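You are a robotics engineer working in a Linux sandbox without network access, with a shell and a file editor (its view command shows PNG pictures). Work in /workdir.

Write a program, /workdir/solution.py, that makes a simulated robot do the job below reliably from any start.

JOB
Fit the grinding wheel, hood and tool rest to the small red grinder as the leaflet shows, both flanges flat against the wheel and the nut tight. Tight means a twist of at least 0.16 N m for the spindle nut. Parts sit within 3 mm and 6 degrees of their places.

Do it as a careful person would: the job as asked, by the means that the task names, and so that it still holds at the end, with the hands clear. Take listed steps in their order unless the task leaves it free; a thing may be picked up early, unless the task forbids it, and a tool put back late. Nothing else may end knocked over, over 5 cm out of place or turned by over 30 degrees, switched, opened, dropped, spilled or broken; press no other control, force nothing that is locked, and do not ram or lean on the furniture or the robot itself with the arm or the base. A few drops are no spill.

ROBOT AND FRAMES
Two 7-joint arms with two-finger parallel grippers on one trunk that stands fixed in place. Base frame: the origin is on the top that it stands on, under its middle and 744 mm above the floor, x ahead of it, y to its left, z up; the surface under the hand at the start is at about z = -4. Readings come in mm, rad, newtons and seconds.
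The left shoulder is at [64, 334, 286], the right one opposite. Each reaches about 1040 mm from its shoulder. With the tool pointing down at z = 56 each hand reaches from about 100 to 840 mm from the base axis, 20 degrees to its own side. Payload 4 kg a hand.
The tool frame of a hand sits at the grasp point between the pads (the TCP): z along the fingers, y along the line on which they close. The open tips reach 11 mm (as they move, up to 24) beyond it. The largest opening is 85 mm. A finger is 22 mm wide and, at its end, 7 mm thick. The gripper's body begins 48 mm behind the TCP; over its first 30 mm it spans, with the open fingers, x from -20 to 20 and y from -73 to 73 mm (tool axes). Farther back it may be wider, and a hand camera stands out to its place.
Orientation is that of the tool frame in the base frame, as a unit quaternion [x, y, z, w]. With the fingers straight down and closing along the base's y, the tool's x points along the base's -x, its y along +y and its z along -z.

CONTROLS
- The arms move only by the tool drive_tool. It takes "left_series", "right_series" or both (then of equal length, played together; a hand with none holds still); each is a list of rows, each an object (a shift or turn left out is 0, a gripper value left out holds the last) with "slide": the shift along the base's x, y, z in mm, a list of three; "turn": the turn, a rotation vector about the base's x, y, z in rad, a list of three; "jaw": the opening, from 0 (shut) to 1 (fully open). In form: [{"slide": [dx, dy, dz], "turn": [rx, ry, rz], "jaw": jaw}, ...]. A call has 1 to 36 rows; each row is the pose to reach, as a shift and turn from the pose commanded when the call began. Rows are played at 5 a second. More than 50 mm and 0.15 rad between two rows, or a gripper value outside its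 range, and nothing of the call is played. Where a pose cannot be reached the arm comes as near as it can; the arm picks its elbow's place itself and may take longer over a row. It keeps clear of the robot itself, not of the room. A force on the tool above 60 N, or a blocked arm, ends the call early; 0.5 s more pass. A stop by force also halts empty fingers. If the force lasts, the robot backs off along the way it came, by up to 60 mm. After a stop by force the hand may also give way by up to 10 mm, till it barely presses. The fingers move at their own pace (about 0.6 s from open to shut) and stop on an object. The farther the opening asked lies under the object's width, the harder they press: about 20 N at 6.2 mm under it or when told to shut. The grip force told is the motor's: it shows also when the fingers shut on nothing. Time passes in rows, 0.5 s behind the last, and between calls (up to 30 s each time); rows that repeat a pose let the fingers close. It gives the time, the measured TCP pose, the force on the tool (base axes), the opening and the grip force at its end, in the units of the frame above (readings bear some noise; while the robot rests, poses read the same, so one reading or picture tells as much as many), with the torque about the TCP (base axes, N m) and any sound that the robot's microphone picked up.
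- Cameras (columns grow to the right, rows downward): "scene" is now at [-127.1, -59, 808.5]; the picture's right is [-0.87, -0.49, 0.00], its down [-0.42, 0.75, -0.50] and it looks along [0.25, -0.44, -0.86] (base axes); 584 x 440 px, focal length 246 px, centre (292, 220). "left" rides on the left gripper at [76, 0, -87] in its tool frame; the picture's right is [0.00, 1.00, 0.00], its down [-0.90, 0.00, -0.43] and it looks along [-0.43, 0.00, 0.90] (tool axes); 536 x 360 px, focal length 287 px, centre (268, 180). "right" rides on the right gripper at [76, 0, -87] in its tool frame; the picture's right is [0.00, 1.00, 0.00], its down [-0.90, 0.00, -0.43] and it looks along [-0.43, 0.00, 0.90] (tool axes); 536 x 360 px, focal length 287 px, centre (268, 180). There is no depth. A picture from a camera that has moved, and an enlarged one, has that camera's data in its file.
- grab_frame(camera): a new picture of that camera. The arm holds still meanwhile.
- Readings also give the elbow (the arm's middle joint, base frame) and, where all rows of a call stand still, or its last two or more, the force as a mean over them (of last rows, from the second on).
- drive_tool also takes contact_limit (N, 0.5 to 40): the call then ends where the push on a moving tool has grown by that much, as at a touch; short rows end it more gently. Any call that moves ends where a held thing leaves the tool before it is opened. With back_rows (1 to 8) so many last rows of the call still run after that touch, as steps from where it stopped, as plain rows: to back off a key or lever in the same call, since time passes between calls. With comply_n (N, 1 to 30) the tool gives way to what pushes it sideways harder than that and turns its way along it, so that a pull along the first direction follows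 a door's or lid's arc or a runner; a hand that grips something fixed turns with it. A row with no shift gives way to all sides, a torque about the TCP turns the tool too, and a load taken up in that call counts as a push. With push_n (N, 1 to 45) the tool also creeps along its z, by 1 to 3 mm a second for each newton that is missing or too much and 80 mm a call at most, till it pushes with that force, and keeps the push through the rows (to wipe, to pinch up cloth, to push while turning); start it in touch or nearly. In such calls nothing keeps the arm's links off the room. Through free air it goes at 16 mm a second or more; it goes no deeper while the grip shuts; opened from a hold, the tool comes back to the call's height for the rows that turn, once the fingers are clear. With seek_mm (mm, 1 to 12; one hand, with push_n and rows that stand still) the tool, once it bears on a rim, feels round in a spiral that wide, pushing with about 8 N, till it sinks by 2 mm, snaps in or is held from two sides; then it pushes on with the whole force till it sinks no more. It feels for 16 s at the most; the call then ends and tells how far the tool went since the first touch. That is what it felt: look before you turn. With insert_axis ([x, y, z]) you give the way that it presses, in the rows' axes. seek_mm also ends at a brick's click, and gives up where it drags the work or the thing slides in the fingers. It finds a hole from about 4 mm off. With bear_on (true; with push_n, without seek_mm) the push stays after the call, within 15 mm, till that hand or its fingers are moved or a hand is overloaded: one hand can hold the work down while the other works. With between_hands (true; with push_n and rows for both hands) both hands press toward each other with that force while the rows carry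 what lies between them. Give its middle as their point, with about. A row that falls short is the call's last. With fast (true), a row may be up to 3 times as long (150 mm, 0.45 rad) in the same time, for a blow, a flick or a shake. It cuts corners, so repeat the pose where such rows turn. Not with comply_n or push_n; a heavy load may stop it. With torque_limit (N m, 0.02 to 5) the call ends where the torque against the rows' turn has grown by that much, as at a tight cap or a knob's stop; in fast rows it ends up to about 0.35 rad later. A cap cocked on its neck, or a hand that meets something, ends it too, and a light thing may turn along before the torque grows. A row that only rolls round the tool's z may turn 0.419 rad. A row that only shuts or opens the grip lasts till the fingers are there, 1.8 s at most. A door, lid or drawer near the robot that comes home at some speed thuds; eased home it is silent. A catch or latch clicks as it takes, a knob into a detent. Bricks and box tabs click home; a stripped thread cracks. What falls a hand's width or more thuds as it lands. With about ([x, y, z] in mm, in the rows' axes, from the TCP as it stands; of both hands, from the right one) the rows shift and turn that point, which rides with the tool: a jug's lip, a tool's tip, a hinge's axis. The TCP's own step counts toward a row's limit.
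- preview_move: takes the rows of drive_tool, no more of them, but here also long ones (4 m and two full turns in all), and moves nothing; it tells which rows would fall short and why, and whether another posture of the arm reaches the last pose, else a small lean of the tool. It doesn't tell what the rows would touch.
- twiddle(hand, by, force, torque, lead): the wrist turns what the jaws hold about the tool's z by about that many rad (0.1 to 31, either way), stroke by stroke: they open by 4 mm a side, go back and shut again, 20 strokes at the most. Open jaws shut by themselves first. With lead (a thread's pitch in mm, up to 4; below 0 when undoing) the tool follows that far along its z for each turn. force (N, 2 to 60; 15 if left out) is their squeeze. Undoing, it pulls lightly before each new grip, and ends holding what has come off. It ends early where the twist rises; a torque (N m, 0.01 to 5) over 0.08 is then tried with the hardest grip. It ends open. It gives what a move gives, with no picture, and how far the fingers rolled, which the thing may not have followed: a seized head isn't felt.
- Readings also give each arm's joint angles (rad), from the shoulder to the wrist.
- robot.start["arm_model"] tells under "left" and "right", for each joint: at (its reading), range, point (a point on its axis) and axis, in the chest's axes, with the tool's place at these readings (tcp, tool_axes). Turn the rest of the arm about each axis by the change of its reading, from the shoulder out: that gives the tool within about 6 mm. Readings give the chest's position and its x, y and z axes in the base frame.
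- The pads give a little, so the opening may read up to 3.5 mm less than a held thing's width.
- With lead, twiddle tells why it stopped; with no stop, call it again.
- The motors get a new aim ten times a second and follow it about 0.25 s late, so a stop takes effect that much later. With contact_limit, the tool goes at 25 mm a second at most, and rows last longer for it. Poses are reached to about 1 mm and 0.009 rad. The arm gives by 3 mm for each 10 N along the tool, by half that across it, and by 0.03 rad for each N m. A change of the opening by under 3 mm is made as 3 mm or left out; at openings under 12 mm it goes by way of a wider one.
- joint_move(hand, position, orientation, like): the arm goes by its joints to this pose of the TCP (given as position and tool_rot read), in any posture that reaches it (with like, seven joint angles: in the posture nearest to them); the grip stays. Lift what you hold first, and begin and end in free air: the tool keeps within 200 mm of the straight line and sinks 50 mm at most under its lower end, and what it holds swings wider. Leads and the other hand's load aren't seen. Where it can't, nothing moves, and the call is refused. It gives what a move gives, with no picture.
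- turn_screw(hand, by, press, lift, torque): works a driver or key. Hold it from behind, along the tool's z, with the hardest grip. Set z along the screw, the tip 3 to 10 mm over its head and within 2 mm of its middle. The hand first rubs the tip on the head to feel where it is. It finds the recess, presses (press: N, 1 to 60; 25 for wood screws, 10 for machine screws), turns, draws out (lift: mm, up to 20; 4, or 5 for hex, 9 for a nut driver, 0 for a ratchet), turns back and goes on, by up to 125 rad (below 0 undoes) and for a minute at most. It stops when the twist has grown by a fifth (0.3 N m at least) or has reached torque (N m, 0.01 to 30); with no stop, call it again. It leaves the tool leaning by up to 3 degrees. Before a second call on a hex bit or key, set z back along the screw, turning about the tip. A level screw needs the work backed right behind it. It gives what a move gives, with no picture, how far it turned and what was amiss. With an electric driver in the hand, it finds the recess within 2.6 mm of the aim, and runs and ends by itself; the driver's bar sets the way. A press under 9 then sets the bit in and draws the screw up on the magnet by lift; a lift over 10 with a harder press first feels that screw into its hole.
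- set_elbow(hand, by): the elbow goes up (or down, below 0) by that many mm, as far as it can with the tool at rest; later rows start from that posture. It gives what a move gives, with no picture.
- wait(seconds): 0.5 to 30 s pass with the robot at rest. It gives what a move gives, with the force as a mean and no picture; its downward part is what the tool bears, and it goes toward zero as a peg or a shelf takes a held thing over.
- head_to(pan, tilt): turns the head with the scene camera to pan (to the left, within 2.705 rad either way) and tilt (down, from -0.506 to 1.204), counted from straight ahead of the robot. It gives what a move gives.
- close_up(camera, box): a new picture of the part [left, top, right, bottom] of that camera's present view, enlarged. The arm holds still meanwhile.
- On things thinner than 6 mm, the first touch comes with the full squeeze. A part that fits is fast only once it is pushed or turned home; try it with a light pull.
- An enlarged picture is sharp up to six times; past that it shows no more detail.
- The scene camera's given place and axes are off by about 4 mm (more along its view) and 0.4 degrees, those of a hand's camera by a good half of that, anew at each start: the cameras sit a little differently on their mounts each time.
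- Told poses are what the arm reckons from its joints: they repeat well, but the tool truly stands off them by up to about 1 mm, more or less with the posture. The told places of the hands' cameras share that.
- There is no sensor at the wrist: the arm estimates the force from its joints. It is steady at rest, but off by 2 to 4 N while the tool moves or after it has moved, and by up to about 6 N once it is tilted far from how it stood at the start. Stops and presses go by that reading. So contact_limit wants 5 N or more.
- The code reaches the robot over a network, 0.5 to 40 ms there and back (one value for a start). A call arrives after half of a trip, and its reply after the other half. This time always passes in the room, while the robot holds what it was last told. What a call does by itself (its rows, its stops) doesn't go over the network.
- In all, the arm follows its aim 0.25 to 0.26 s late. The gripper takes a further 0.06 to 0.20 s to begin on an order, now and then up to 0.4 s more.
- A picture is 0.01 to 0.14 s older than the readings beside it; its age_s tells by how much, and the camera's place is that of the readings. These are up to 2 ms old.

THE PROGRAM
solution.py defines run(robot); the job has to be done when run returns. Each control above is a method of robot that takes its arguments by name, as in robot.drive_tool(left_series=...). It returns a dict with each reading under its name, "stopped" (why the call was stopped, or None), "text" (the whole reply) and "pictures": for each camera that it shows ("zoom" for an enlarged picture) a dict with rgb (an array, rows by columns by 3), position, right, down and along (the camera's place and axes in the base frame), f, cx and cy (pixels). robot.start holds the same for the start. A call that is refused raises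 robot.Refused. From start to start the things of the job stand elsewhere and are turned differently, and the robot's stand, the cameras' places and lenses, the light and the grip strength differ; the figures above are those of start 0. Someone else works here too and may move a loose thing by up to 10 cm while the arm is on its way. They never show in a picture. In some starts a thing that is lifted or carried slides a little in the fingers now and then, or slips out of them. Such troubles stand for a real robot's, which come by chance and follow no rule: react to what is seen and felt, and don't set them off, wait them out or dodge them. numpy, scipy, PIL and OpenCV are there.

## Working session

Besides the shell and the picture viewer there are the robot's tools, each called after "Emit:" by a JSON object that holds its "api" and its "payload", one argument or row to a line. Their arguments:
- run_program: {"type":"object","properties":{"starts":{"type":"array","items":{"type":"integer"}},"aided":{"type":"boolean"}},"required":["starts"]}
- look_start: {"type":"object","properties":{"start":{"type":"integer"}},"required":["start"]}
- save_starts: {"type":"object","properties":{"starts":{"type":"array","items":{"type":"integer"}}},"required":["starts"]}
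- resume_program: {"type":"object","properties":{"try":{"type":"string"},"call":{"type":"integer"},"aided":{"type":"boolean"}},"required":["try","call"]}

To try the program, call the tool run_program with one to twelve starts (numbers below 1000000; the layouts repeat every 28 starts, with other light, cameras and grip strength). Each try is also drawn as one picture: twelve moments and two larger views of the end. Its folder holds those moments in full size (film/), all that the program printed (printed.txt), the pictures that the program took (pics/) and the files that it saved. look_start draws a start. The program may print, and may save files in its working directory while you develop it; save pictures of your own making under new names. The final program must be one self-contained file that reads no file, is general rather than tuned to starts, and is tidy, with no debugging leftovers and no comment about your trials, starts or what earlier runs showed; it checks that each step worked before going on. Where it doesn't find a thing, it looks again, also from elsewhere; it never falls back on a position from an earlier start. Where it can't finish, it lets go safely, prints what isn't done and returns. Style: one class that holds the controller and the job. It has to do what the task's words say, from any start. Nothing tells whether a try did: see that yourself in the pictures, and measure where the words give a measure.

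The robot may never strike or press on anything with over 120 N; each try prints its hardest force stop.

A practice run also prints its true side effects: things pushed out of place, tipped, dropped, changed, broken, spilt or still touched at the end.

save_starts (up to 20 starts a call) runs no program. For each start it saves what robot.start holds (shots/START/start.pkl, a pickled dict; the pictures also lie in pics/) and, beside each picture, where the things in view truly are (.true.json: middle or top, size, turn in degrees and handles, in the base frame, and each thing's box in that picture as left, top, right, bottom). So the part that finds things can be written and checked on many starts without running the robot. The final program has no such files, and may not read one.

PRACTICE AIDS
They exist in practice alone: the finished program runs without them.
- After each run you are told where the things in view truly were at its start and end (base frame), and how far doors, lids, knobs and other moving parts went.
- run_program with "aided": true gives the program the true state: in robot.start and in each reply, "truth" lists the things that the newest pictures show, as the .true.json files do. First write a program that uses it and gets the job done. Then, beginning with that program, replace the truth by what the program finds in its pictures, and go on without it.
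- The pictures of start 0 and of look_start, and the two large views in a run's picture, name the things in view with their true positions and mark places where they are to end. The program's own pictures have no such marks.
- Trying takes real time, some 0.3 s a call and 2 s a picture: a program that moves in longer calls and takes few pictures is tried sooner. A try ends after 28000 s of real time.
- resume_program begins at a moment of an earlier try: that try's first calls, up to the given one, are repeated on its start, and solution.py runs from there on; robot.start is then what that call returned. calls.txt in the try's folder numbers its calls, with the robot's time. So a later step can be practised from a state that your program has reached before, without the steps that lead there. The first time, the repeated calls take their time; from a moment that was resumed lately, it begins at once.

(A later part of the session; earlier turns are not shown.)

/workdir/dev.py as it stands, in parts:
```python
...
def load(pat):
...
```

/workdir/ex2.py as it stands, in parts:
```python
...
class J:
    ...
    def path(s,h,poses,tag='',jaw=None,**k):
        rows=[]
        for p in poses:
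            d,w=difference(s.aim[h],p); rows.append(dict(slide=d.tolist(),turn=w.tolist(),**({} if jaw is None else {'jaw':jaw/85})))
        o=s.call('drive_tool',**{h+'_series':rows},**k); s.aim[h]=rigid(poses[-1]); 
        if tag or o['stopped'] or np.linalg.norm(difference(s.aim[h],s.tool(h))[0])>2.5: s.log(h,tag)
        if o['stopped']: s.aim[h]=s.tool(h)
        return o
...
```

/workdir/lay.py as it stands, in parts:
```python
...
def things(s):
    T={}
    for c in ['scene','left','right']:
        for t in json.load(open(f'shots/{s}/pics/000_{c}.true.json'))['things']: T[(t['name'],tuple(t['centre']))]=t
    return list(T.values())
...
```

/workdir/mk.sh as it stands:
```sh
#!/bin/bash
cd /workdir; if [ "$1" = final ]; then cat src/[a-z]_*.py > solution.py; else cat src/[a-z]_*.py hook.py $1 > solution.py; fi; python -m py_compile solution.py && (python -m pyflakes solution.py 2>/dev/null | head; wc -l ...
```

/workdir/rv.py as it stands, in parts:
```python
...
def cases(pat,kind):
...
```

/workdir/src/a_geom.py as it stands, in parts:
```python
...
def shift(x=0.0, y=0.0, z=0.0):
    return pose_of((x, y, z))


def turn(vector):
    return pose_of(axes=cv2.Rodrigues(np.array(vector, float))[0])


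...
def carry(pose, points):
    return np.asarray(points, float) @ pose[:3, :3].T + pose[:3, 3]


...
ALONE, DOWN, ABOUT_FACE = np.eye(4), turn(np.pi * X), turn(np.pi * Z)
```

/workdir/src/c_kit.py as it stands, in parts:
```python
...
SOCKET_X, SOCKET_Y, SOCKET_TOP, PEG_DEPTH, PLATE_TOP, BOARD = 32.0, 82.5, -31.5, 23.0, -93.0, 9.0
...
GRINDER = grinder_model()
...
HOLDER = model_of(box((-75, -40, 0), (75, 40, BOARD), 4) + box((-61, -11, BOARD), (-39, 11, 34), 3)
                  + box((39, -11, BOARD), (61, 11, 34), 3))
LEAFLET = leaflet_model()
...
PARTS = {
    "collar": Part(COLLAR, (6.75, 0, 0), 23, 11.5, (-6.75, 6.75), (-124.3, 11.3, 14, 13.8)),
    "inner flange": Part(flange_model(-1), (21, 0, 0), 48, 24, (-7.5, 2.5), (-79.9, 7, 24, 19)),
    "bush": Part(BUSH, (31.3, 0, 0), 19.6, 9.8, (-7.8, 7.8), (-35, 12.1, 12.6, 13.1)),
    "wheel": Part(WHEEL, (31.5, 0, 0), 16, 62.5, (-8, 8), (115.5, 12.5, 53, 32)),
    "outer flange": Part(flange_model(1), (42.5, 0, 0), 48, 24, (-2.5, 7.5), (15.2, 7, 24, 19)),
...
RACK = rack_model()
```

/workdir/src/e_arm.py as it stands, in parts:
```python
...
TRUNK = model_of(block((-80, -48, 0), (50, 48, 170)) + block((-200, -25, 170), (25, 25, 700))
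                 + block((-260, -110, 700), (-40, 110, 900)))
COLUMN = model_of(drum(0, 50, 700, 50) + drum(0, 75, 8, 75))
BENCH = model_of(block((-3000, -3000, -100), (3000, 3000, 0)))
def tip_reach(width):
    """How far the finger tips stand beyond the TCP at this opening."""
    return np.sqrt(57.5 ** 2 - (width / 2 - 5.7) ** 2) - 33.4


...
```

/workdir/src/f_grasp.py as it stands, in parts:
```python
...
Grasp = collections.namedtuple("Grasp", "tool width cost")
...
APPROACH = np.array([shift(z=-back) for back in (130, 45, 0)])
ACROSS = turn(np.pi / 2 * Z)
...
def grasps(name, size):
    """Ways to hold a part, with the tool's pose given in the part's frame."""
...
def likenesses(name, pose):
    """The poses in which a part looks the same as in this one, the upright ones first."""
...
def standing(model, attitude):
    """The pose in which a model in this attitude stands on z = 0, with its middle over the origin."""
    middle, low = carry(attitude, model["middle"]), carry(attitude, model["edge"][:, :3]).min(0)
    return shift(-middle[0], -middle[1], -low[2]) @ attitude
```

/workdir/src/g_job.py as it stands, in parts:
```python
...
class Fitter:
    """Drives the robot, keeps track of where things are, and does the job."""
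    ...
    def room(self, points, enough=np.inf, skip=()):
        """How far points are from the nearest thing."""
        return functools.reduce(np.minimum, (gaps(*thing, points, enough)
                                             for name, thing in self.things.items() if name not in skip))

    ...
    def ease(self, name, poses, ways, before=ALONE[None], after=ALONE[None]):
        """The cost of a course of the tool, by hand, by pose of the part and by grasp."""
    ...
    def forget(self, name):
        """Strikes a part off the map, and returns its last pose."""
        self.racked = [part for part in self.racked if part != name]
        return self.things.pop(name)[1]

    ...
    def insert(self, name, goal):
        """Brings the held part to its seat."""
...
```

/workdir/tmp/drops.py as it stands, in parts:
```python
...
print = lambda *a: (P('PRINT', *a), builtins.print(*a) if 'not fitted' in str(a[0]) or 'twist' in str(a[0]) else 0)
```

View /workdir/tmp/m.png

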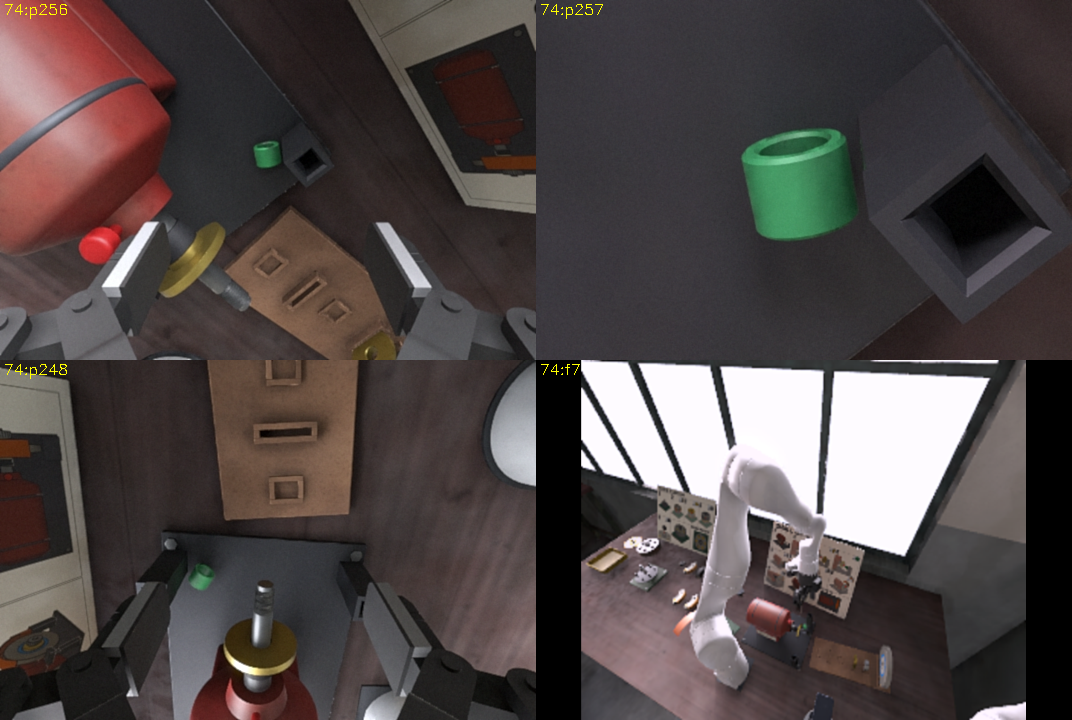

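```bash
cd /workdir && cat hook.py | cut -c1-220; cat rs.py; ls tmp/*.py
```

```text
# ---- dev hook
import pickle, time, traceback, sys, builtins
_max = builtins.max
np.set_printoptions(suppress=True, precision=1, linewidth=200)
_log = open('log.txt', 'w'); _F = {'n': 0, 'self': None, 'last': None}
def P(*a):
    builtins.print('%4d %5.0f' % (len(_F.get('rec', [])), _F['self'].state['time_s'] if _F['self'] else 0), *a, file=_log, flush=True)
def _ps(T): return '%s y%.1f t%.1f k%.3f' % (T[:3, 3], np.degrees(heading(T)), np.degrees(np.arccos(rigid(T)[2, 2].clip(-1, 1))), np.linalg.norm(T[:3, 0]))
def _overlay(view, items, k=1.0):
    im = np.ascontiguousarray((255 * (view['rgb'][:, :, ::-1] / 255.) ** .8).astype(np.uint8))
    for model, pose in items:
        f = probe(view, model, pose, .5)
        if not f: continue
        ok = (f['weights'] * (np.abs(f['offsets']) < max(1, .25 * f['zoom']))).max(1)
        for p, o in zip(f['pixels'], ok):
            cv2.circle(im, tuple(((p - .5) * 16).astype(int).tolist()), 14, (0, 255, 0) if o > .4 else (255, 0, 255), -1, cv2.LINE_AA, 4)
    return cv2.resize(im, (536, 360))
_fit = fit
def _ov(tag, S, extra=''):
    V = {}
    for v, m, p in S: V.setdefault(id(v['rgb']), (v, []))[1].append((m, p))
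    _F['n'] += 1; counts = np.array([support(*e) for e in S])
    cv2.imwrite('o%03d_%s.jpg' % (_F['n'], tag.replace(' ', '')), np.hstack([_overlay(*x) for x in list(V.values())[-2:]]))
    P('  fit', _F['n'], tag, 'share %.2f' % share(counts), int(counts[:, 1].sum()), _ps(S[0][2]), 'f%d' % S[-1][0]['f'], extra)
def fit(scene, spread, blurs):
    values, counts = _fit(scene, spread, blurs)
    fr = sys._getframe(1)
    while fr.f_code.co_name not in vars(Fitter): fr = fr.f_back
    if fr.f_code.co_name in ('spot', 'measure_grinder'): _ov(fr.f_code.co_name + '_' + str(fr.f_locals.get('name', '')), scene(values))
    return values, counts
_best_of = best_of
def best_of(results):
    r = _best_of(results); fr = sys._getframe(1); L = fr.f_locals; n = fr.f_code.co_name
    vs = {'sight': lambda: [L['zoom']], 'second_look': lambda: L['both'], 'measure_held': lambda: L['views'][1:]}.get(n)
    if vs:
        T = r[-1]; nm = L.get('name') or _F['self'].held.name
        _ov(n + '_' + nm, [(v, PARTS[nm].model, T) for v in vs()], 'min %.2f ' % r[1] + _cmp(0, nm, T) if n == 'second_look' else 'score %.2f' % r[0])
    return r
_search = search
def search(*a, **k):
    t = time.process_time(); r = _search(*a, **k); P('  search %.1fs' % (time.process_time() - t), ['%.2f' % s for s, _ in r[:5]]); return r
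_NAMES = {'collar': 'spacer collar', 'inner flange': 'wheel flange', 'outer flange': 'wheel flange', 'bush': 'reducing bush', 'wheel': 'grinding wheel', 'nut': 'spindle nut', 'hood': 'wheel hood', 'tool rest': 'tool rest
_MID = {'inner flange': (-2.5, 0, 0), 'outer flange': (2.5, 0, 0), 'hood': (0, 23.3, 9.7), 'tool rest': (0, 0, -24.1), 'rack': (0, 0, 16), 'leaflet': (0, 0, 132.5), 'holder': (0, 0, 17)}
def _cmp(self, name, pose):
    key = 'leaflet' if 'leaflet' in name else name
    T = [t for t in _F.get('truth', []) if t['name'] == _NAMES.get(key)]
    if not T: return ''
    c = carry(pose, _MID.get(key, (0, 0, 0))); t = min(T, key=lambda t: np.linalg.norm(c - t['centre']))
    return 'ERR %s true %s yaw %s tilt %s' % (c - t['centre'], t['centre'], t['yaw'], t['tilt'])
def _wrap(name, after=None):
    f = getattr(Fitter, name, None)
    if f is None: return
    def g(self, *a, **k):
        _F['self'] = self
        try: r = f(self, *a, **k)
        except MISHAPS as e:
            if _F['last'] is not e: P('!!', name, e, traceback.format_exc() if isinstance(e, ValueError) else '')
            _F['last'] = e; raise
        if after: after(self, r, *a, **k)
        return r
    setattr(Fitter, name, g)
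def _call(self, r, control, **k):
    _F.setdefault('rec', []).append((control, k, {a: ({c: {x: y for x, y in p.items() if x != 'rgb'} for c, p in b.items()} if a == 'pictures' else b) for a, b in r.items()}))
    if r.get('truth'):
        names = {t['name'] for t in r['truth']}
        _F['truth'] = [t for t in _F.get('truth', []) if t['name'] not in names or t['name'] == 'leaflet' and t not in r['truth']] + r['truth']
    ex = [l for l in r['text'].split('\n') if not l.startswith(('left', 'right', 'chest', 'head', 'time'))]
    if ex and control in ('drive_tool', 'joint_move', 'wait'): P('  text', control, ex)
_wrap('call', _call)
_wrap('note', lambda s, r, name, pose: P('note', name, _ps(pose), _cmp(s, name, pose)))
_wrap('find_leaflets', lambda s, r, *a: [P('note leaflet 0', _ps(p), _cmp(s, n, p)) for n, (_, p) in s.things.items() if 'leaflet' in n])
_wrap('by_joints', lambda s, r, g, j: P('  jm', s.hand, sys._getframe(2).f_code.co_name, g[:3, 3], j, s.reading('joint angles') * JOINT_SIGNS[s.hand]))
_wrap('travel', lambda s, r, c, *a, **k: P('  travel', s.hand, c[0][:3, 3], 'tilt %.2f' % np.arccos(-c[0][2, 2].clip(-1, 1)), s.reading('joint angles') * JOINT_SIGNS[s.hand], 'plan', s.posture(c)))
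_tilt = lambda T: np.degrees(np.arccos(-T[2, 2].clip(-1, 1)))
_wrap('plan', lambda s, r, n: P('PLAN', n, r.hand, 'final' if r.final else 'REGRASP ' + _ps(r.goal), 'w%.0f c%.1f' % r.grasp[1:], 'tips', carry(r.grasp.tool, (0, 0, tip_reach(r.grasp.width))), 'z', r.grasp.tool[:3, 2], '
_wrap('sight', lambda s, r, n, *a, **k: P('sight', n, _ps(r), _cmp(s, n, r)))
_wrap('close_look', lambda s, r, n, v, m: _ov('close_' + n, [(r[1], PARTS[n].model, r[2][0])], 'res %.2f ' % r[0] + _cmp(s, n, r[2][0])))
_wrap('inspect', lambda s, r, n: P('OFF', n, '%.1f %.3f' % tuple(s.off_seat(n)), (inverse(s.way_in(n)[0]) @ s.things[n][1])[:3, 3]))
_wrap('measure_held', lambda s, r: P('held', s.held[0], s.held[1][:3, 3], _cmp(s, s.held[0], s.tool() @ s.held[1]), 'G', _ps(s.things['grinder'][1])))
def _pushed(s, r, home, *a):
    R = s.at_grinder()[:3, :3]; P('push', r, difference(home, s.tool())[0] @ R, 'F', s.reading('contact_force') @ R, _cmp(s, s.held[0], s.tool() @ s.held[1]))
_wrap('push_home', _pushed); _wrap('ease_on_wheel', _pushed)
_wrap('feel_spindle', lambda s, r: P('feel %.1f' % r, s.reading('contact_force'), s.lag()[0]))
_wrap('start_thread', lambda s, r, w: P('thread', r, '%.1f' % (s.lag()[0] @ w)))
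_th = Fitter.thumb_nut
def _th2(s, stroke, press):
    log = []; c = s.call
    def call(control, **k):
        r = c(control, **k); A = s.tool()[:3, :3]
        log.append('%s' % np.round(s.reading('contact_force') @ A).astype(int)); return r
    s.call = call
    try: r = _th(s, stroke, press)
    finally: del s.call
    P('THUMB %.2f' % r, 'press', press, ''.join(log)); _F.setdefault('tw', []).append('%.2f' % r); return r
Fitter.thumb_nut = _th2
_wrap('tighten', lambda s, r: P('TWISTS', *_F.pop('tw', [])))
for _n in ('take', 'insert', 'find', 'locate', 'set_down', 'let_go', 'advance', 'measure_grinder', 'recover'): _wrap(_n)
def _pic(s, v, *a, **k):
    if _F.get('keep'): _F.setdefault('views', []).append((len(_F['rec']), {k: (cv2.imencode('.png', x.astype(np.uint8))[1] if k == 'rgb' else x) for k, x in v.items() if k != 'tone'}, _F.get('truth'), s.size, s.bench))
_wrap('picture', _pic)
_MODELS = dict({n: p.model for n, p in PARTS.items()}, G=GRINDER, R=RACK, H=HOLDER, B=BENCH, T=TRUNK, C=COLUMN, L=LEAFLET)
def _save(self, tag):
    d = {k: v for k, v in vars(self).items() if k not in ('robot', 'state')}; d['held'] = d['held'] and tuple(d['held'])
    with open('state_%s.pkl' % tag.replace(' ', ''), 'wb') as f:
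        p = pickle.Pickler(f); p.persistent_id = lambda o: next((n for n, m in _MODELS.items() if o is m), None); p.dump((len(_F['rec']), d))
def _load(f):
    u = pickle.Unpickler(f); u.persistent_load = _MODELS.get; return u.load()
def _case(name):
    f = getattr(Fitter, name)
    def g(self, *a, **k):
        d = {k: (dict(v) if isinstance(v, dict) else v) for k, v in vars(self).items() if k not in ('robot', 'bare')}; d['held'] = d['held'] and tuple(d['held']); d['state'].pop('pictures', 0)
        _F.setdefault('cases', []).append((name, len(_F['rec']), d, a)); return f(self, *a, **k)
    setattr(Fitter, name, g)
for _n in ('measure_held', 'inspect', 'plan'): _case(_n)
_fp0 = Fitter.fit_part
def _fp1(self, name): _save(self, name); return _fp0(self, name)
Fitter.fit_part = _fp1
_run = run
def run(robot):
    t = time.process_time()
    try: _run(robot)
    except Exception:
        P(traceback.format_exc()); builtins.print(traceback.format_exc()[-100:])
    P('cpu %.0f' % (time.process_time() - t))
    if _F.get('cases'):
        with open('cases.pkl', 'wb') as f:
            p = pickle.Pickler(f); p.persistent_id = lambda o: next((n for n, m in _MODELS.items() if o is m), None); p.dump(_F['cases'])
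    pickle.dump(({a: ({c: {x: y for x, y in p.items() if x != 'rgb'} for c, p in b.items()} if a == 'pictures' else b) for a, b in robot.start.items()}, _F.get('rec')), open('rec.pkl', 'wb'))
_F['keep'] = True
# rs.py RUN START PART EXP.py : solution.py that resumes with the saved state and runs experiment(self)
import sys,base64,pickle,subprocess,io
r,s,part,exp=sys.argv[1:5]; b=open(f'runs/{int(r):03d}_start{s}/state_{part}.pkl','rb').read()
u=pickle.Unpickler(io.BytesIO(b)); u.persistent_load=lambda x:x; n=u.load()[0]
open('tmp/res.py','w').write(open(exp).read()+f'''
import base64, io
def _run(robot):
    self = Fitter.__new__(Fitter); vars(self).update(_load(io.BytesIO(base64.b64decode({base64.b64encode(b)!r})))[1]); self.robot, self.state = robot, robot.start; self.held = self.held and Held(*self.held)
    robot.start.setdefault('pictures', {{}})
    for h in HANDS: robot.start['pictures'][h] = self.call('grab_frame', camera=h)['pictures'][h]
    experiment(self)
''')
subprocess.run(['./mk.sh','tmp/res.py']); print(f'{int(r):03d}_start{s} call',n)
tmp/a.py
tmp/b.py
tmp/both.py
tmp/bushout.py
tmp/c.py
tmp/cl.py
tmp/clc.py
tmp/d.py
tmp/drop.py
tmp/drops.py
tmp/e.py
tmp/e1.py
tmp/e2.py
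tmp/exp.py
tmp/fl.py
tmp/fl2.py
tmp/fl3.py
tmp/flip.py
tmp/goon.py
tmp/hue.py
tmp/lf0.py
tmp/lf1.py
tmp/lf2.py
tmp/nut.py
tmp/nut_head.py
tmp/pl.py
tmp/res.py
tmp/s2.py
tmp/s3.py
tmp/s4.py
tmp/sd.py
tmp/ss.py
tmp/st.py
tmp/stop.py
tmp/sw.py
tmp/t.py
tmp/w.py
```

```bash
cd /workdir && cat src/e_arm.py; cat dev.py
```

```text
# ---------------------------------------------------------------- the robot

UPPER_ARM, FOREARM, HAND, FULL_OPENING = 420.8, 314.3, 309.6, 85.0
JOINT_SIGNS = {"right": np.array([1, 1, -1, 1, -1, 1, -1]), "left": np.array([-1, 1, 1, 1, 1, 1, 1])}
SWIVELS = np.linspace(-1.0, 1.0, 11)
TRUNK = model_of(block((-80, -48, 0), (50, 48, 170)) + block((-200, -25, 170), (25, 25, 700))
                 + block((-260, -110, 700), (-40, 110, 900)))
COLUMN = model_of(drum(0, 50, 700, 50) + drum(0, 75, 8, 75))
BENCH = model_of(block((-3000, -3000, -100), (3000, 3000, 0)))


def tip_reach(width):
    """How far the finger tips stand beyond the TCP at this opening."""
    return np.sqrt(57.5 ** 2 - (width / 2 - 5.7) ** 2) - 33.4


@functools.lru_cache(None)
def fingers(width):
    """The gripper as its own camera sees it, in the tool's frame."""
    tip, half, pieces = tip_reach(width), width / 2, []
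    for side in (-1, 1):
        inner, seam, outer, root = side * half, side * (half + 1.6), side * (half + 6.65), tip - 37.5
        for y in (inner, seam, outer):
            pieces += line((11, y, root + 1), (11, y, tip - 3), 2)
        pieces += line((-11, inner, root + 12), (-11, inner, tip - 3), 2)
        pieces += line((-8, inner, tip), (8, inner, tip), 2) + line((-10, inner, root), (10, inner, root), 2)
        for z in (root, tip - 3.45):
            pieces += line((11, seam, z), (11, outer, z), 1)
        for x, near, far, low, high in ((11, 0, 6.65, root, tip), (9, 6.65, 14, root, tip - 17),
                                        (19.5, 3, 45, -80, root - 1)):
            y = sorted((side * (half + near), side * (half + far)))
            pieces += block((-x, y[0], low), (x, y[1], high))
    return model_of(pieces)


def hand_balls(width):
    """Balls that wrap the hand, in the tool's frame: place, radius and the room wanted round each."""
    tip, half = tip_reach(width), width / 2
    rows = [(0, 0, z, 46, 35) for z in range(-120, -280, -48)] + [(0, 0, -HAND, 56, 35)]
    for side in (-1, 1):
        rows += [(x * wide, side * (half + y), tip - z, 1, 2)
                 for x in (-1, 0, 1) for y in (1, 6) for wide, z in ((10, 1), (10, 8), (10, 20), (10, 36))]
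        rows += [(x, side * (half + 9), tip - 50, 5, 3) for x in (-14.5, 14.5)]
        rows += [(0, side * (half + 9), tip - 28, 7, 5), (0, side * (half + 15), tip - 50, 14, 6)]
        rows += [(x, side * y, -50, 2, 6) for x in (-18, 18) for y in (8, 35, 62)]
        rows += [(0, side * y, -75, 22, 12) for y in (16, 51)]
        rows += [(side * 20, 0, -98, 22, 14), (70, side * 25, -105, 28, 25)]
    return np.array(rows, float)


def roll_bend_roll(axes):
    return np.stack([np.arctan2(axes[..., 1, 2], axes[..., 0, 2]), np.arccos(axes[..., 2, 2].clip(-1, 1)),
                     np.arctan2(axes[..., 2, 1], -axes[..., 2, 0])], -1)


def solve_arm(shoulder, tools):
    """Joint angles by tool pose and swivel of the elbow, and the wrist's distance by tool pose."""
    wrists = tools[:, :3, 3] - HAND * tools[:, :3, 2] - shoulder
    distance = np.linalg.norm(wrists, axis=1)
    span = distance.clip(110, UPPER_ARM + FOREARM - 0.01)[:, None, None]
    out = unit(wrists)[:, None]
    side = unit(np.cross(Z, out))
    along = (UPPER_ARM ** 2 - FOREARM ** 2 + span ** 2) / (2 * span)
    bow = np.cos(SWIVELS)[:, None] * np.cross(out, side) + np.sin(SWIVELS)[:, None] * side
    elbows = along * out + np.sqrt(UPPER_ARM ** 2 - along ** 2) * bow
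    upper, fore = unit(elbows), unit(wrists[:, None] - elbows)
    hinge = unit(np.cross(upper, fore))
    wrist_axes = np.stack([np.cross(hinge, fore), hinge, fore], -2) @ (tools[:, None, :3, :3] * [-1, -1, 1])
    return np.concatenate([roll_bend_roll(np.stack([np.cross(hinge, upper), hinge, upper], -1)),
                           np.arccos((upper * fore).sum(-1, keepdims=True).clip(-1, 1)),
                           roll_bend_roll(wrist_axes)], -1), distance


def squeeze(room, wanted):
    """A cost that is 0 with the room wanted, 1 with none, and soars beyond."""
    lack = 1 - room / wanted
    return lack.clip(0, 1) ** 2 + (lack > 1) * (8 + 2 * lack)


def strain(shoulder, courses):
    """How hard each course, a series of tool poses, is on the joints; and the posture to begin it in."""
    joints, distance = solve_arm(shoulder, courses.reshape(-1, 4, 4))
    joints = joints.reshape(*courses.shape[:2], len(SWIVELS), 7)
    distance = distance.reshape(*courses.shape[:2], 1)
    rolls = np.abs(np.unwrap(joints[..., 4::2], axis=1))
    cost = (squeeze(distance - 249, 35) + squeeze(726 - distance, 50) + squeeze(2.0 - joints[..., 5], 0.2)
            + squeeze(joints[..., 5] - 0.15, 0.3) + squeeze(2.98 - rolls, 0.3).sum(-1)).max(1) + SWIVELS ** 2
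    return cost.min(1), joints[np.arange(len(cost)), 0, cost.argmin(1)]


def polar(shoulder, tool, last_joint):
    """A tool pose as the wrist's bearing, distance and height, and the tool's tilt and spin seen from
    there. The spin is counted the way the last joint is wound."""
    wrist = tool[:3, 3] - HAND * tool[:3, 2] - shoulder
    bearing = np.arctan2(wrist[1], wrist[0])
    facing = turn(-bearing * Z) @ tool @ DOWN
    tilt = unit(np.cross(Z, facing[:3, 2])) * np.arccos(facing[2, 2].clip(-1, 1))
    spin = wrap(heading(turn(-tilt) @ facing) + last_joint) - last_joint
    return np.array([bearing, np.hypot(*wrist[:2]), wrist[2], *tilt[:2], spin])


def from_polar(shoulder, values):
    bearing, distance, height, tilt_x, tilt_y, spin = values
    return (shift(*shoulder) @ turn(bearing * Z) @ shift(distance, 0, height) @ turn((tilt_x, tilt_y, 0))
            @ turn(spin * Z) @ DOWN @ shift(z=HAND))


import glob,pickle,cv2,numpy as np
from mont import mont
from scipy.spatial.transform import Rotation as Rot
np.set_printoptions(suppress=True,precision=2,linewidth=160)
def load(pat):
    out=[]
    for f in sorted(glob.glob(pat)):
        P=pickle.load(open(f,'rb')); P['rgb']=cv2.imdecode(P.pop('png'),1); P['file']=f
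        c=P['cam']
        if c!='scene':
            P['tp']=np.array(P['state'][c+'_position']); P['tR']=Rot.from_quat(P['state'][c+'_tool_rot']).as_matrix(); P['w']=P['state'][c+'_gripper_width']
        out.append(P)
    return out
def bgr(P,g=1.0): return np.ascontiguousarray((255*(P['rgb'][:,:,::-1]/255.)**g).astype(np.uint8))
def _ray(P,uv):
    d=P['along']+((uv[0]-P['cx'])*P['right']+(uv[1]-P['cy'])*P['down'])/P['f']; return d/np.linalg.norm(d)
def tri(*obs):
    A=np.zeros((3,3)); b=np.zeros(3)
    for P,uv in obs:
        d=_ray(P,uv); M=np.eye(3)-np.outer(d,d); A+=M; b+=M@P['position']
    return np.linalg.solve(A,b)
def onplane(P,uv,X,n):
    d=_ray(P,uv); n=np.array(n,float); return P['position']+d*((np.array(X)-P['position'])@n)/(d@n)
def loadpic(f):
    import json
    P={k:np.array(v) if isinstance(v,list) else v for k,v in json.load(open(f+'.json')).items()}
    P['rgb']=cv2.imread(f+'.png')[:,:,::-1].copy(); return P
import os
for _f in sorted(glob.glob('/workdir/src/[a-g]_*.py')): exec(compile(open(_f).read(),_f,'exec'))
def overlay(view,items,k=1.5,g=.8):
    im=cv2.resize(bgr(view,g),None,fx=k,fy=k,interpolation=cv2.INTER_CUBIC)
    for model,pose in items:
        f=probe(view,model,pose,.5)
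        if not f: continue
        ok=(f['weights']*(np.abs(f['offsets'])<max(1,.25*f['zoom']))).max(1)
        for p,o in zip(f['pixels'],ok):
            cv2.circle(im,tuple(((p*k-.5)*16).astype(int)),18,(0,255,0) if o>.4 else (255,0,255),-1,cv2.LINE_AA,4)
    return im
import inspect,re
from scipy.spatial import cKDTree
def _same(view,model,pose,pts):
    allp=outline(dict(model,solid=[]),carry(inverse(pose),view['camera'][:3,3]))[0]
    d,i=cKDTree(allp).query(pts)
    return np.where((d<.02)[:,None],allp[i],pts)
_s=open('/workdir/src/d_vision.py').read(); _s=_s[_s.index('def fit('):_s.index('def support(')]
_s=_s.replace('def fit(','def fitd(').replace('carry(pose, found["points"])','carry(pose,_same(view,_,pose,found["points"]))')
exec(_s)
```

```bash
cd /workdir && cat > tmp/fp.py <<'EOF'
import sys; sys.path.insert(0,'/workdir')
from dev import *
import dev
from multiprocessing import Pool
_MODELS = dict({n: p.model for n, p in PARTS.items()}, G=GRINDER, R=RACK, H=HOLDER, B=BENCH, T=TRUNK, C=COLUMN, L=LEAFLET)
def ld(f):
    u = pickle.Unpickler(open(f,'rb')); u.persistent_load = _MODELS.get; return u.load()
def mk(d):
    s=Fitter.__new__(Fitter); vars(s).update(d); s.things=dict(s.things); s.held=None; return s
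def faces(name,size):
    part=PARTS[name]
    p=[(shift(x=np.mean(part.faces)*size)@flip@ACROSS@shift(z=-over), np.ptp(part.faces), 4) for over in (-3,3) for flip in (ALONE,)]
    return [Grasp(t @ DOWN @ shift(z=-tip_reach(w * size)), w * size, c) for t,w,c in p]
def one(a):
    f,name,seed=a; rng=np.random.default_rng(seed)
    c=[c for c in ld(f) if c[0]=='plan' and c[3][0]==name]
    if not c: return []
    s=mk(c[0][2]); s.forget(name); out=[]
    model=PARTS[name].model
    while len(out)<12:
        x,y=rng.uniform(-70,110),rng.uniform(-130,130)
        onp=x<59 and abs(y)<95
        att=rng.choice([0,1.57]) if 'flange' not in name else rng.choice([1.57,-1.57])
        pose=s.things['grinder'][1]@shift(x,y,PLATE_TOP if onp else -100)@turn(rng.uniform(0,6.3)*Z)@standing(model,turn(att*Y))
        if s.room(carry(pose,model['edge'][:,:3])+1*Z,skip=(name,)).min()<0: continue
        st=likenesses(name,pose)
        a=s.ease(name,st,grasps(name,s.size),after=APPROACH).min(); b=s.ease(name,st,faces(name,s.size),after=APPROACH).min()
        out.append((name,att,x,y,a,b))
    return out
if __name__=='__main__':
    c=[c for c in ld('runs/060_start74/cases.pkl') if c[0]=='plan' and c[1]==257][0]
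    s=mk(c[2]); st=likenesses('bush',s.things['bush'][1])
    print(s.ease('bush',st,grasps('bush',s.size),after=APPROACH).min(), s.ease('bush',st,faces('bush',s.size),after=APPROACH).min())
    jobs=[(f,n,i*10+j) for i,f in enumerate(sorted(glob.glob('runs/060_*/cases.pkl'))) for j,n in enumerate(['collar','bush','nut','inner flange','outer flange'])]
    with Pool(4) as p: R=sum(p.map(one,jobs),[])
    pickle.dump(R,open('tmp/fp.pkl','wb'))
    for n in ['collar','bush','nut','inner flange','outer flange']:
        for att in (0,1.57,-1.57):
            r=np.array([x[2:] for x in R if x[0]==n and x[1]==att])
            if len(r): print(n,att,len(r),'infeasible %.2f'%np.isinf(r[:,2]).mean(),'with faces %.2f'%np.isinf(r[:,2:].min(1)).mean(), r[np.isinf(r[:,2:].min(1))][:8,:2].round().tolist())
EOF
nproc; time OMP_NUM_THREADS=1 OPENBLAS_NUM_THREADS=1 python tmp/fp.py
```

```text
2
inf 1.0097453325443104
collar 0 72 infeasible 0.43 with faces 0.33 [[-29.0, 32.0], [-10.0, 46.0], [33.0, -33.0], [-21.0, -52.0], [-23.0, 30.0], [-26.0, 9.0], [-28.0, -18.0], [-28.0, -47.0]]
collar 1.57 72 infeasible 0.18 with faces 0.18 [[-6.0, 19.0], [-12.0, -57.0], [-20.0, -10.0], [42.0, -60.0], [34.0, 54.0], [15.0, -34.0], [36.0, 47.0], [49.0, -60.0]]
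bush 0 66 infeasible 0.30 with faces 0.21 [[-20.0, -4.0], [-43.0, 45.0], [-8.0, -8.0], [7.0, -80.0], [-67.0, 89.0], [-5.0, -106.0], [-64.0, 65.0], [9.0, -124.0]]
bush 1.57 78 infeasible 0.21 with faces 0.21 [[-15.0, -12.0], [-47.0, -0.0], [-33.0, 14.0], [-1.0, -77.0], [-5.0, -66.0], [-12.0, -45.0], [17.0, -38.0], [-26.0, -80.0]]
nut 0 67 infeasible 0.40 with faces 0.34 [[-23.0, -52.0], [-7.0, -70.0], [29.0, 41.0], [-41.0, 19.0], [28.0, 26.0], [-63.0, -69.0], [-44.0, -61.0], [-66.0, -74.0]]
nut 1.57 65 infeasible 0.45 with faces 0.45 [[-43.0, -18.0], [6.0, 35.0], [0.0, -81.0], [3.0, 4.0], [11.0, -3.0], [5.0, -12.0], [-39.0, 73.0], [-4.0, -78.0]]
inner flange 1.57 68 infeasible 0.12 with faces 0.12 [[5.0, -26.0], [-12.0, 43.0], [-6.0, -26.0], [-16.0, -29.0], [12.0, -44.0], [-18.0, -22.0], [14.0, -46.0], [-4.0, 6.0]]
inner flange -1.57 76 infeasible 0.24 with faces 0.24 [[-22.0, 8.0], [-31.0, 56.0], [-22.0, -53.0], [-35.0, 64.0], [-23.0, -21.0], [-34.0, -73.0], [-10.0, -46.0], [1.0, -25.0]]
outer flange 1.57 55 infeasible 0.55 with faces 0.55 [[19.0, 0.0], [-7.0, -72.0], [-36.0, -10.0], [2.0, 2.0], [-54.0, 63.0], [-26.0, 75.0], [-28.0, 48.0], [-40.0, -120.0]]
outer flange -1.57 77 infeasible 0.42 with faces 0.42 [[16.0, -18.0], [-8.0, 66.0], [-11.0, -25.0], [14.0, -12.0], [-63.0, -75.0], [-14.0, 45.0], [0.0, 10.0], [-14.0, 17.0]]
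real	2m33.734s
user	4m12.165s
sys	0m39.026s
```

```bash
cd /workdir && cat mh.py replay.py; sed -n 1,280p src/d_vision.py | grep -n "def " ; sed -n '/^def refine/,/^def /p' src/d_vision.py
```

```text
from rv import *
import sys
import dev
_b=dev.best_of; B=[0]
def bo(r): r=_b(r); B[0]=r[0]; return r
dev.best_of=bo
rng=np.random.default_rng(0); R={}
for d,n,make,a in cases(sys.argv[1],'measure_held'):
    f=make(); name=f.held.name
    if len(sys.argv)>2 and name[:3] not in sys.argv[2]: continue
    e0=err(d,n,name,f.tool()@f.held.pose)[0]
    if e0[2]<-4: continue
    for up in (0,rng.uniform(3,8),rng.uniform(8,18)):
        if up+e0[2]>24: continue
        f=make(); f.held=f.held._replace(pose=inverse(f.tool())@shift(z=up)@f.tool()@f.held.pose); f.remeasure_grinder=lambda v:0
        try: f.measure_held(); e=err(d,n,name,f.tool()@f.held.pose)[0]
        except Trouble as t: e=np.full(3,99.)
        R.setdefault((name,up>0),[]).append((np.linalg.norm(e-(e0 if np.linalg.norm(e0)<2.5 else 0)),d[14:],n,B[0]))
for name in PARTS:
    if (name,False) in R: print(name[:6],*('| %d min %.2f med %.1f '%(len(R[name,u]),min(r[3] for r in R[name,u]),np.median([r[0] for r in R[name,u]]))+' '.join('%.1f(%s:%d %.2f)'%r for r in sorted(R[name,u])[::-1][:3]) for u in (False,True)))
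import sys,os,shutil
from rv import load,pickle,cv2,glob,np
d=os.path.abspath(sys.argv[1]); rec,files,S=load(d); st=pickle.load(open(d+'/rec.pkl','rb'))[0]
for c,p in st['pictures'].items(): p['rgb']=cv2.imread(f'{d}/pics/000_{c}.png')[:,:,::-1] if os.path.exists(f'{d}/pics/000_{c}.png') else np.zeros((440,584,3) if c=='scene' else (360,536,3),np.uint8)
class Robot:
    class Refused(Exception): pass
    start=st; n=0
    def __getattr__(s,name):
        def f(**k):
            c,kk,R=rec[s.n]
            if c!=name:
                if name=='joint_move': raise s.Refused()
                raise RuntimeError('diverged %d'%s.n)
            s.n+=1; R=dict(R)
            if R.get('pictures'): R['pictures']={a:dict(p,rgb=cv2.imread(files[s.n])[:,:,::-1]) for a,p in R['pictures'].items()}
            return R
        return f
src=open('/workdir/solution.py').read(); w='/tmp/rp'+d[-8:]; os.makedirs(w,exist_ok=True); os.chdir(w); G={'__name__':'x'}; exec(src,G); r=Robot(); G['print']=lambda *a:0; G['run'](r); print(d[-11:],r.n,len(rec)); shutil.copy('cases.pkl',d)
3:def view_of(picture, mount=np.eye(4), screens=()):
13:def to_pixels(view, local):
17:def project(view, points):
21:def on_level(view, pixels, z):
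29:def in_sight(view, points, skip=None):
39:def seen_edges(view, model, pose):
45:def sample(image, pixels):
51:def probe(view, model, pose, reach):
78:def fit(scene, spread, blurs):
86:    def misses(trial):
112:def support(view, model, pose):
121:def share(counts):
126:def evidence(counts):
131:def resemblance(view, model, pose):
150:def ranked(results):
155:def best_of(results):
159:def distinct(results, keep, apart=np.inf, unlike=0.6):
169:def refine(views, members, pose, spread, blurs, axes=np.eye(3)):
172:    def placed(values):
181:def triangulate(views, model, pose, lean=0.1):
186:    def scene(trial):
195:def cue_maps(view, slack, bench):
220:def cues(view, members, pose, count=70):
234:def search(view, members, stances, bench, slack, centre, radius, keep=5):
268:def bare_places(view, bench):
def refine(views, members, pose, spread, blurs, axes=np.eye(3)):
    """Fits the pose of a thing whose members are (model, pose) pairs. The spread is that of its shift and
    its turn along the axes, and of its size. Returns the share of its edges that is confirmed, and the pose."""
    def placed(values):
        return nudged(pose, axes @ values[:3], axes @ values[3:6]) @ sized(1 + values[6])

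    values, counts = fit(lambda trial: [(view, model, placed(trial) @ local)
                                        for view in views for model, local in members],
                         np.maximum(spread, 1e-7), blurs)
    return share(counts), placed(values)


def triangulate(views, model, pose, lean=0.1):
```

```bash
cd /workdir && cat rv.py; sed -n 112,150p src/d_vision.py; ls runs/*/cases.pkl | cut -c6-8 | uniq -c | tr '\n' ' '
```

```text
# rebuild views of an old run
import pickle,glob,re,functools
from dev import *
_MODELS = dict({n: p.model for n, p in PARTS.items()}, G=GRINDER, R=RACK, H=HOLDER, B=BENCH, T=TRUNK, C=COLUMN)
@functools.lru_cache(None)
def load(d):
    st,rec=pickle.load(open(d+'/rec.pkl','rb'))
    files=sorted(glob.glob(d+'/pics/*.png'),key=lambda p:int(p.split('/')[-1].split('_')[0]))
    calls=[i+1 for i,c in enumerate(rec) if c[2].get('pictures')]
    u=pickle.Unpickler(open(d+'/state_collar.pkl','rb')); u.persistent_load=_MODELS.get
    return rec,dict(zip(calls,files[-len(calls):])),u.load()[1]
def view_at(d,n):
    rec,files,S=load(d); c,k,R=rec[n-1]; p=dict(list(R['pictures'].values())[0]); p['rgb']=cv2.imread(files[n])[:,:,::-1]; cam=k['camera']
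    st=next(r[2] for r in rec[n-1::-1] if 'right_position' in r[2])
    scr=[t for nm,t in S['things'].items() if nm!='bench' and nm not in PARTS]
    if cam in HANDS: scr.append((fingers(st[cam+'_gripper_width']),pose_of(st[cam+'_position'],Rotation.from_quat(st[cam+'_tool_rot']).as_matrix())))
    return dict(view_of(p,S['mount'][cam],scr),source=cam)
def truth_at(d,n,name):
    rec=load(d)[0]
    for r in rec[n-1::-1]:
        T=[t for t in r[2].get('truth',[]) if t['name']==name]
        if T: return T
def fits(d,tag):
    for l in open(d+'/log.txt'):
        m=re.match(r'\s*(\d+)\s+\d+\s+fit (\d+) %s_(.*?) share (\S+) \d+ \[(.*?)\] y(\S+) t(\S+) .*?(?:ERR \[(.*?)\].*)?$'%tag,l)
        if m: yield int(m[1]),int(m[2]),m[3],float(m[4]),np.array(m[5].split(),float),float(m[6]),float(m[7]),np.array(m[8].split(),float) if m[8] else None
def overlay(view, items,k=1):
    im = np.ascontiguousarray((255 * (view['rgb'][:, :, ::-1] / 255.) ** .8).astype(np.uint8)); im=cv2.resize(im,None,fx=k,fy=k,interpolation=cv2.INTER_CUBIC)
    for model, pose in items:
        f = probe(view, model, pose, .5)
        if not f: continue
        ok = (f['weights'] * (np.abs(f['offsets']) < max(1, .25 * f['zoom']))).max(1)
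        for p, o in zip(f['pixels']*k, ok): cv2.circle(im, tuple(((p - .5) * 16).astype(int).tolist()), 14, (0, 255, 0) if o > .4 else (255, 0, 255), -1, cv2.LINE_AA, 4)
    return im
def fitter(d):
    f=Fitter.__new__(Fitter); vars(f).update(load(d)[2]); return f
def redo_close(d,n,name,pos):
    f=fitter(d); z=view_at(d,n); f.enlarge=lambda *a: z; m=PARTS[name].model
    mid=on_level(z,np.array(z['rgb'].shape[1::-1])/2,max(pos[2]-(20 if name=='tool rest' else 0),f.bench+12) if name!='hood' else f.bench+55)
    return f.close_look(name,z,[shift(*mid)@sized(f.size)@shift(*-m['middle'])])
NM={'collar': 'spacer collar', 'inner flange': 'wheel flange', 'outer flange': 'wheel flange', 'bush': 'reducing bush', 'wheel': 'grinding wheel', 'nut': 'spindle nut', 'hood': 'wheel hood', 'tool rest': 'tool rest'}
MID = {'inner flange': (-2.5, 0, 0), 'outer flange': (2.5, 0, 0), 'hood': (0, 23.3, 9.7), 'tool rest': (0, 0, -24.1)}
def err(d,n,name,pose):
    mid=carry(pose,MID.get(name,(0,0,0))); t=min(truth_at(d,n,NM[name]),key=lambda t:np.linalg.norm(mid-t['centre']))
    return mid-t['centre'],t
def cases(pat,kind):
    for d in sorted(glob.glob(pat)):
        if not os.path.exists(d+'/cases.pkl'): continue
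        u=pickle.Unpickler(open(d+'/cases.pkl','rb')); u.persistent_load=_MODELS.get; rec,files,_=load(d)
        st=pickle.load(open(d+'/rec.pkl','rb'))[0]
        for c,p in st['pictures'].items(): p['rgb']=np.zeros((360,536,3),np.uint8)
        for k,n,S,a in u.load():
            if k!=kind: continue
            def make(n=n,S=S,rec=rec,files=files,st=st):
                f=Fitter.__new__(Fitter); vars(f).update({k:(dict(v) if isinstance(v,dict) else v) for k,v in S.items()}); f.held=f.held and Held(*f.held); f.n=n
                f.robot=type('R',(),{'start':st}); f.bare=load(d)[2]['bare']
                def call(control,**k):
                    f.n+=1; return {'pictures':{a:dict(p,rgb=cv2.imread(files[f.n])[:,:,::-1]) for a,p in rec[f.n-1][2]['pictures'].items()}}
                f.call=call; return f
            yield d,n,make,a
def support(view, model, pose):
    """The numbers of edge points that the picture confirms, and that are in sight."""
    found = probe(view, model, pose, 0.5)
    if not found:
        return 0.0, 0
    near = np.abs(found["offsets"]) < max(1.0, 0.25 * found["zoom"])
    return (found["weights"] * near).max(1).sum(), len(near)


def share(counts):
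    confirmed, in_view = np.reshape(counts, (-1, 2)).sum(0)
    return confirmed / (in_view + 5)


def evidence(counts):
    """How much speaks for a pose: the more edges are in sight and confirmed, the more."""
    return np.sum(np.dot(counts, (1, -0.4)))


def resemblance(view, model, pose):
    """How well, from 0 to 1, a picture shows a part's contour all round, with its colour inside."""
    found = probe(view, model, pose, 1.5)
    if not found:
        return 0
    camera = inverse(pose) @ view["camera"]
    eye, aside = camera[:3, 3], found["normals"] @ camera[:3, :2].T
    inward = sum(side * hidden(model, 2 * (found["points"] + 0.8 * side * aside) - eye, eye) for side in (-1, 1))
    tones = sample(view["tone"], project(view, carry(pose, [found["points"] + 1.5 * inward[:, None] * aside])))[0]
    hues, own = tones @ [(1, -1), (0, 2), (-1, -1)], np.array(HUES[COATS[int(model["paint"][0, 3])]])
    expected = np.outer((hues @ own / (own @ own)).clip(1, 2.2), own)
    discolour = np.linalg.norm(hues - expected, axis=1) / (0.5 + 0.3 * np.linalg.norm(own))
    edged = (found["weights"] * (np.abs(found["offsets"]) < max(1.5, 0.8 * found["zoom"]))).max(1) > 0.3
    shown = (edged * np.exp(-discolour ** 4))[inward != 0]
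    spots = np.linalg.svd(found["pixels"] - found["pixels"].mean(0), full_matrices=False)[0]
    sectors = np.floor(np.arctan2(*((spots - spots.min(0)) / np.ptp(spots, axis=0) - 0.5)[inward != 0].T) * 8 / np.pi)
    return sum(shown[sectors == sector].mean() for sector in set(sectors)) / max(len(set(sectors)), 13)


def ranked(results):
      6 029       7 030       8 031       4 032       8 033      12 034      12 035       6 038      11 039      12 040      12 043       8 047       2 050       3 051       5 052       1 053       4 054       3 055       2 057       6 058       4 059      12 060 
```

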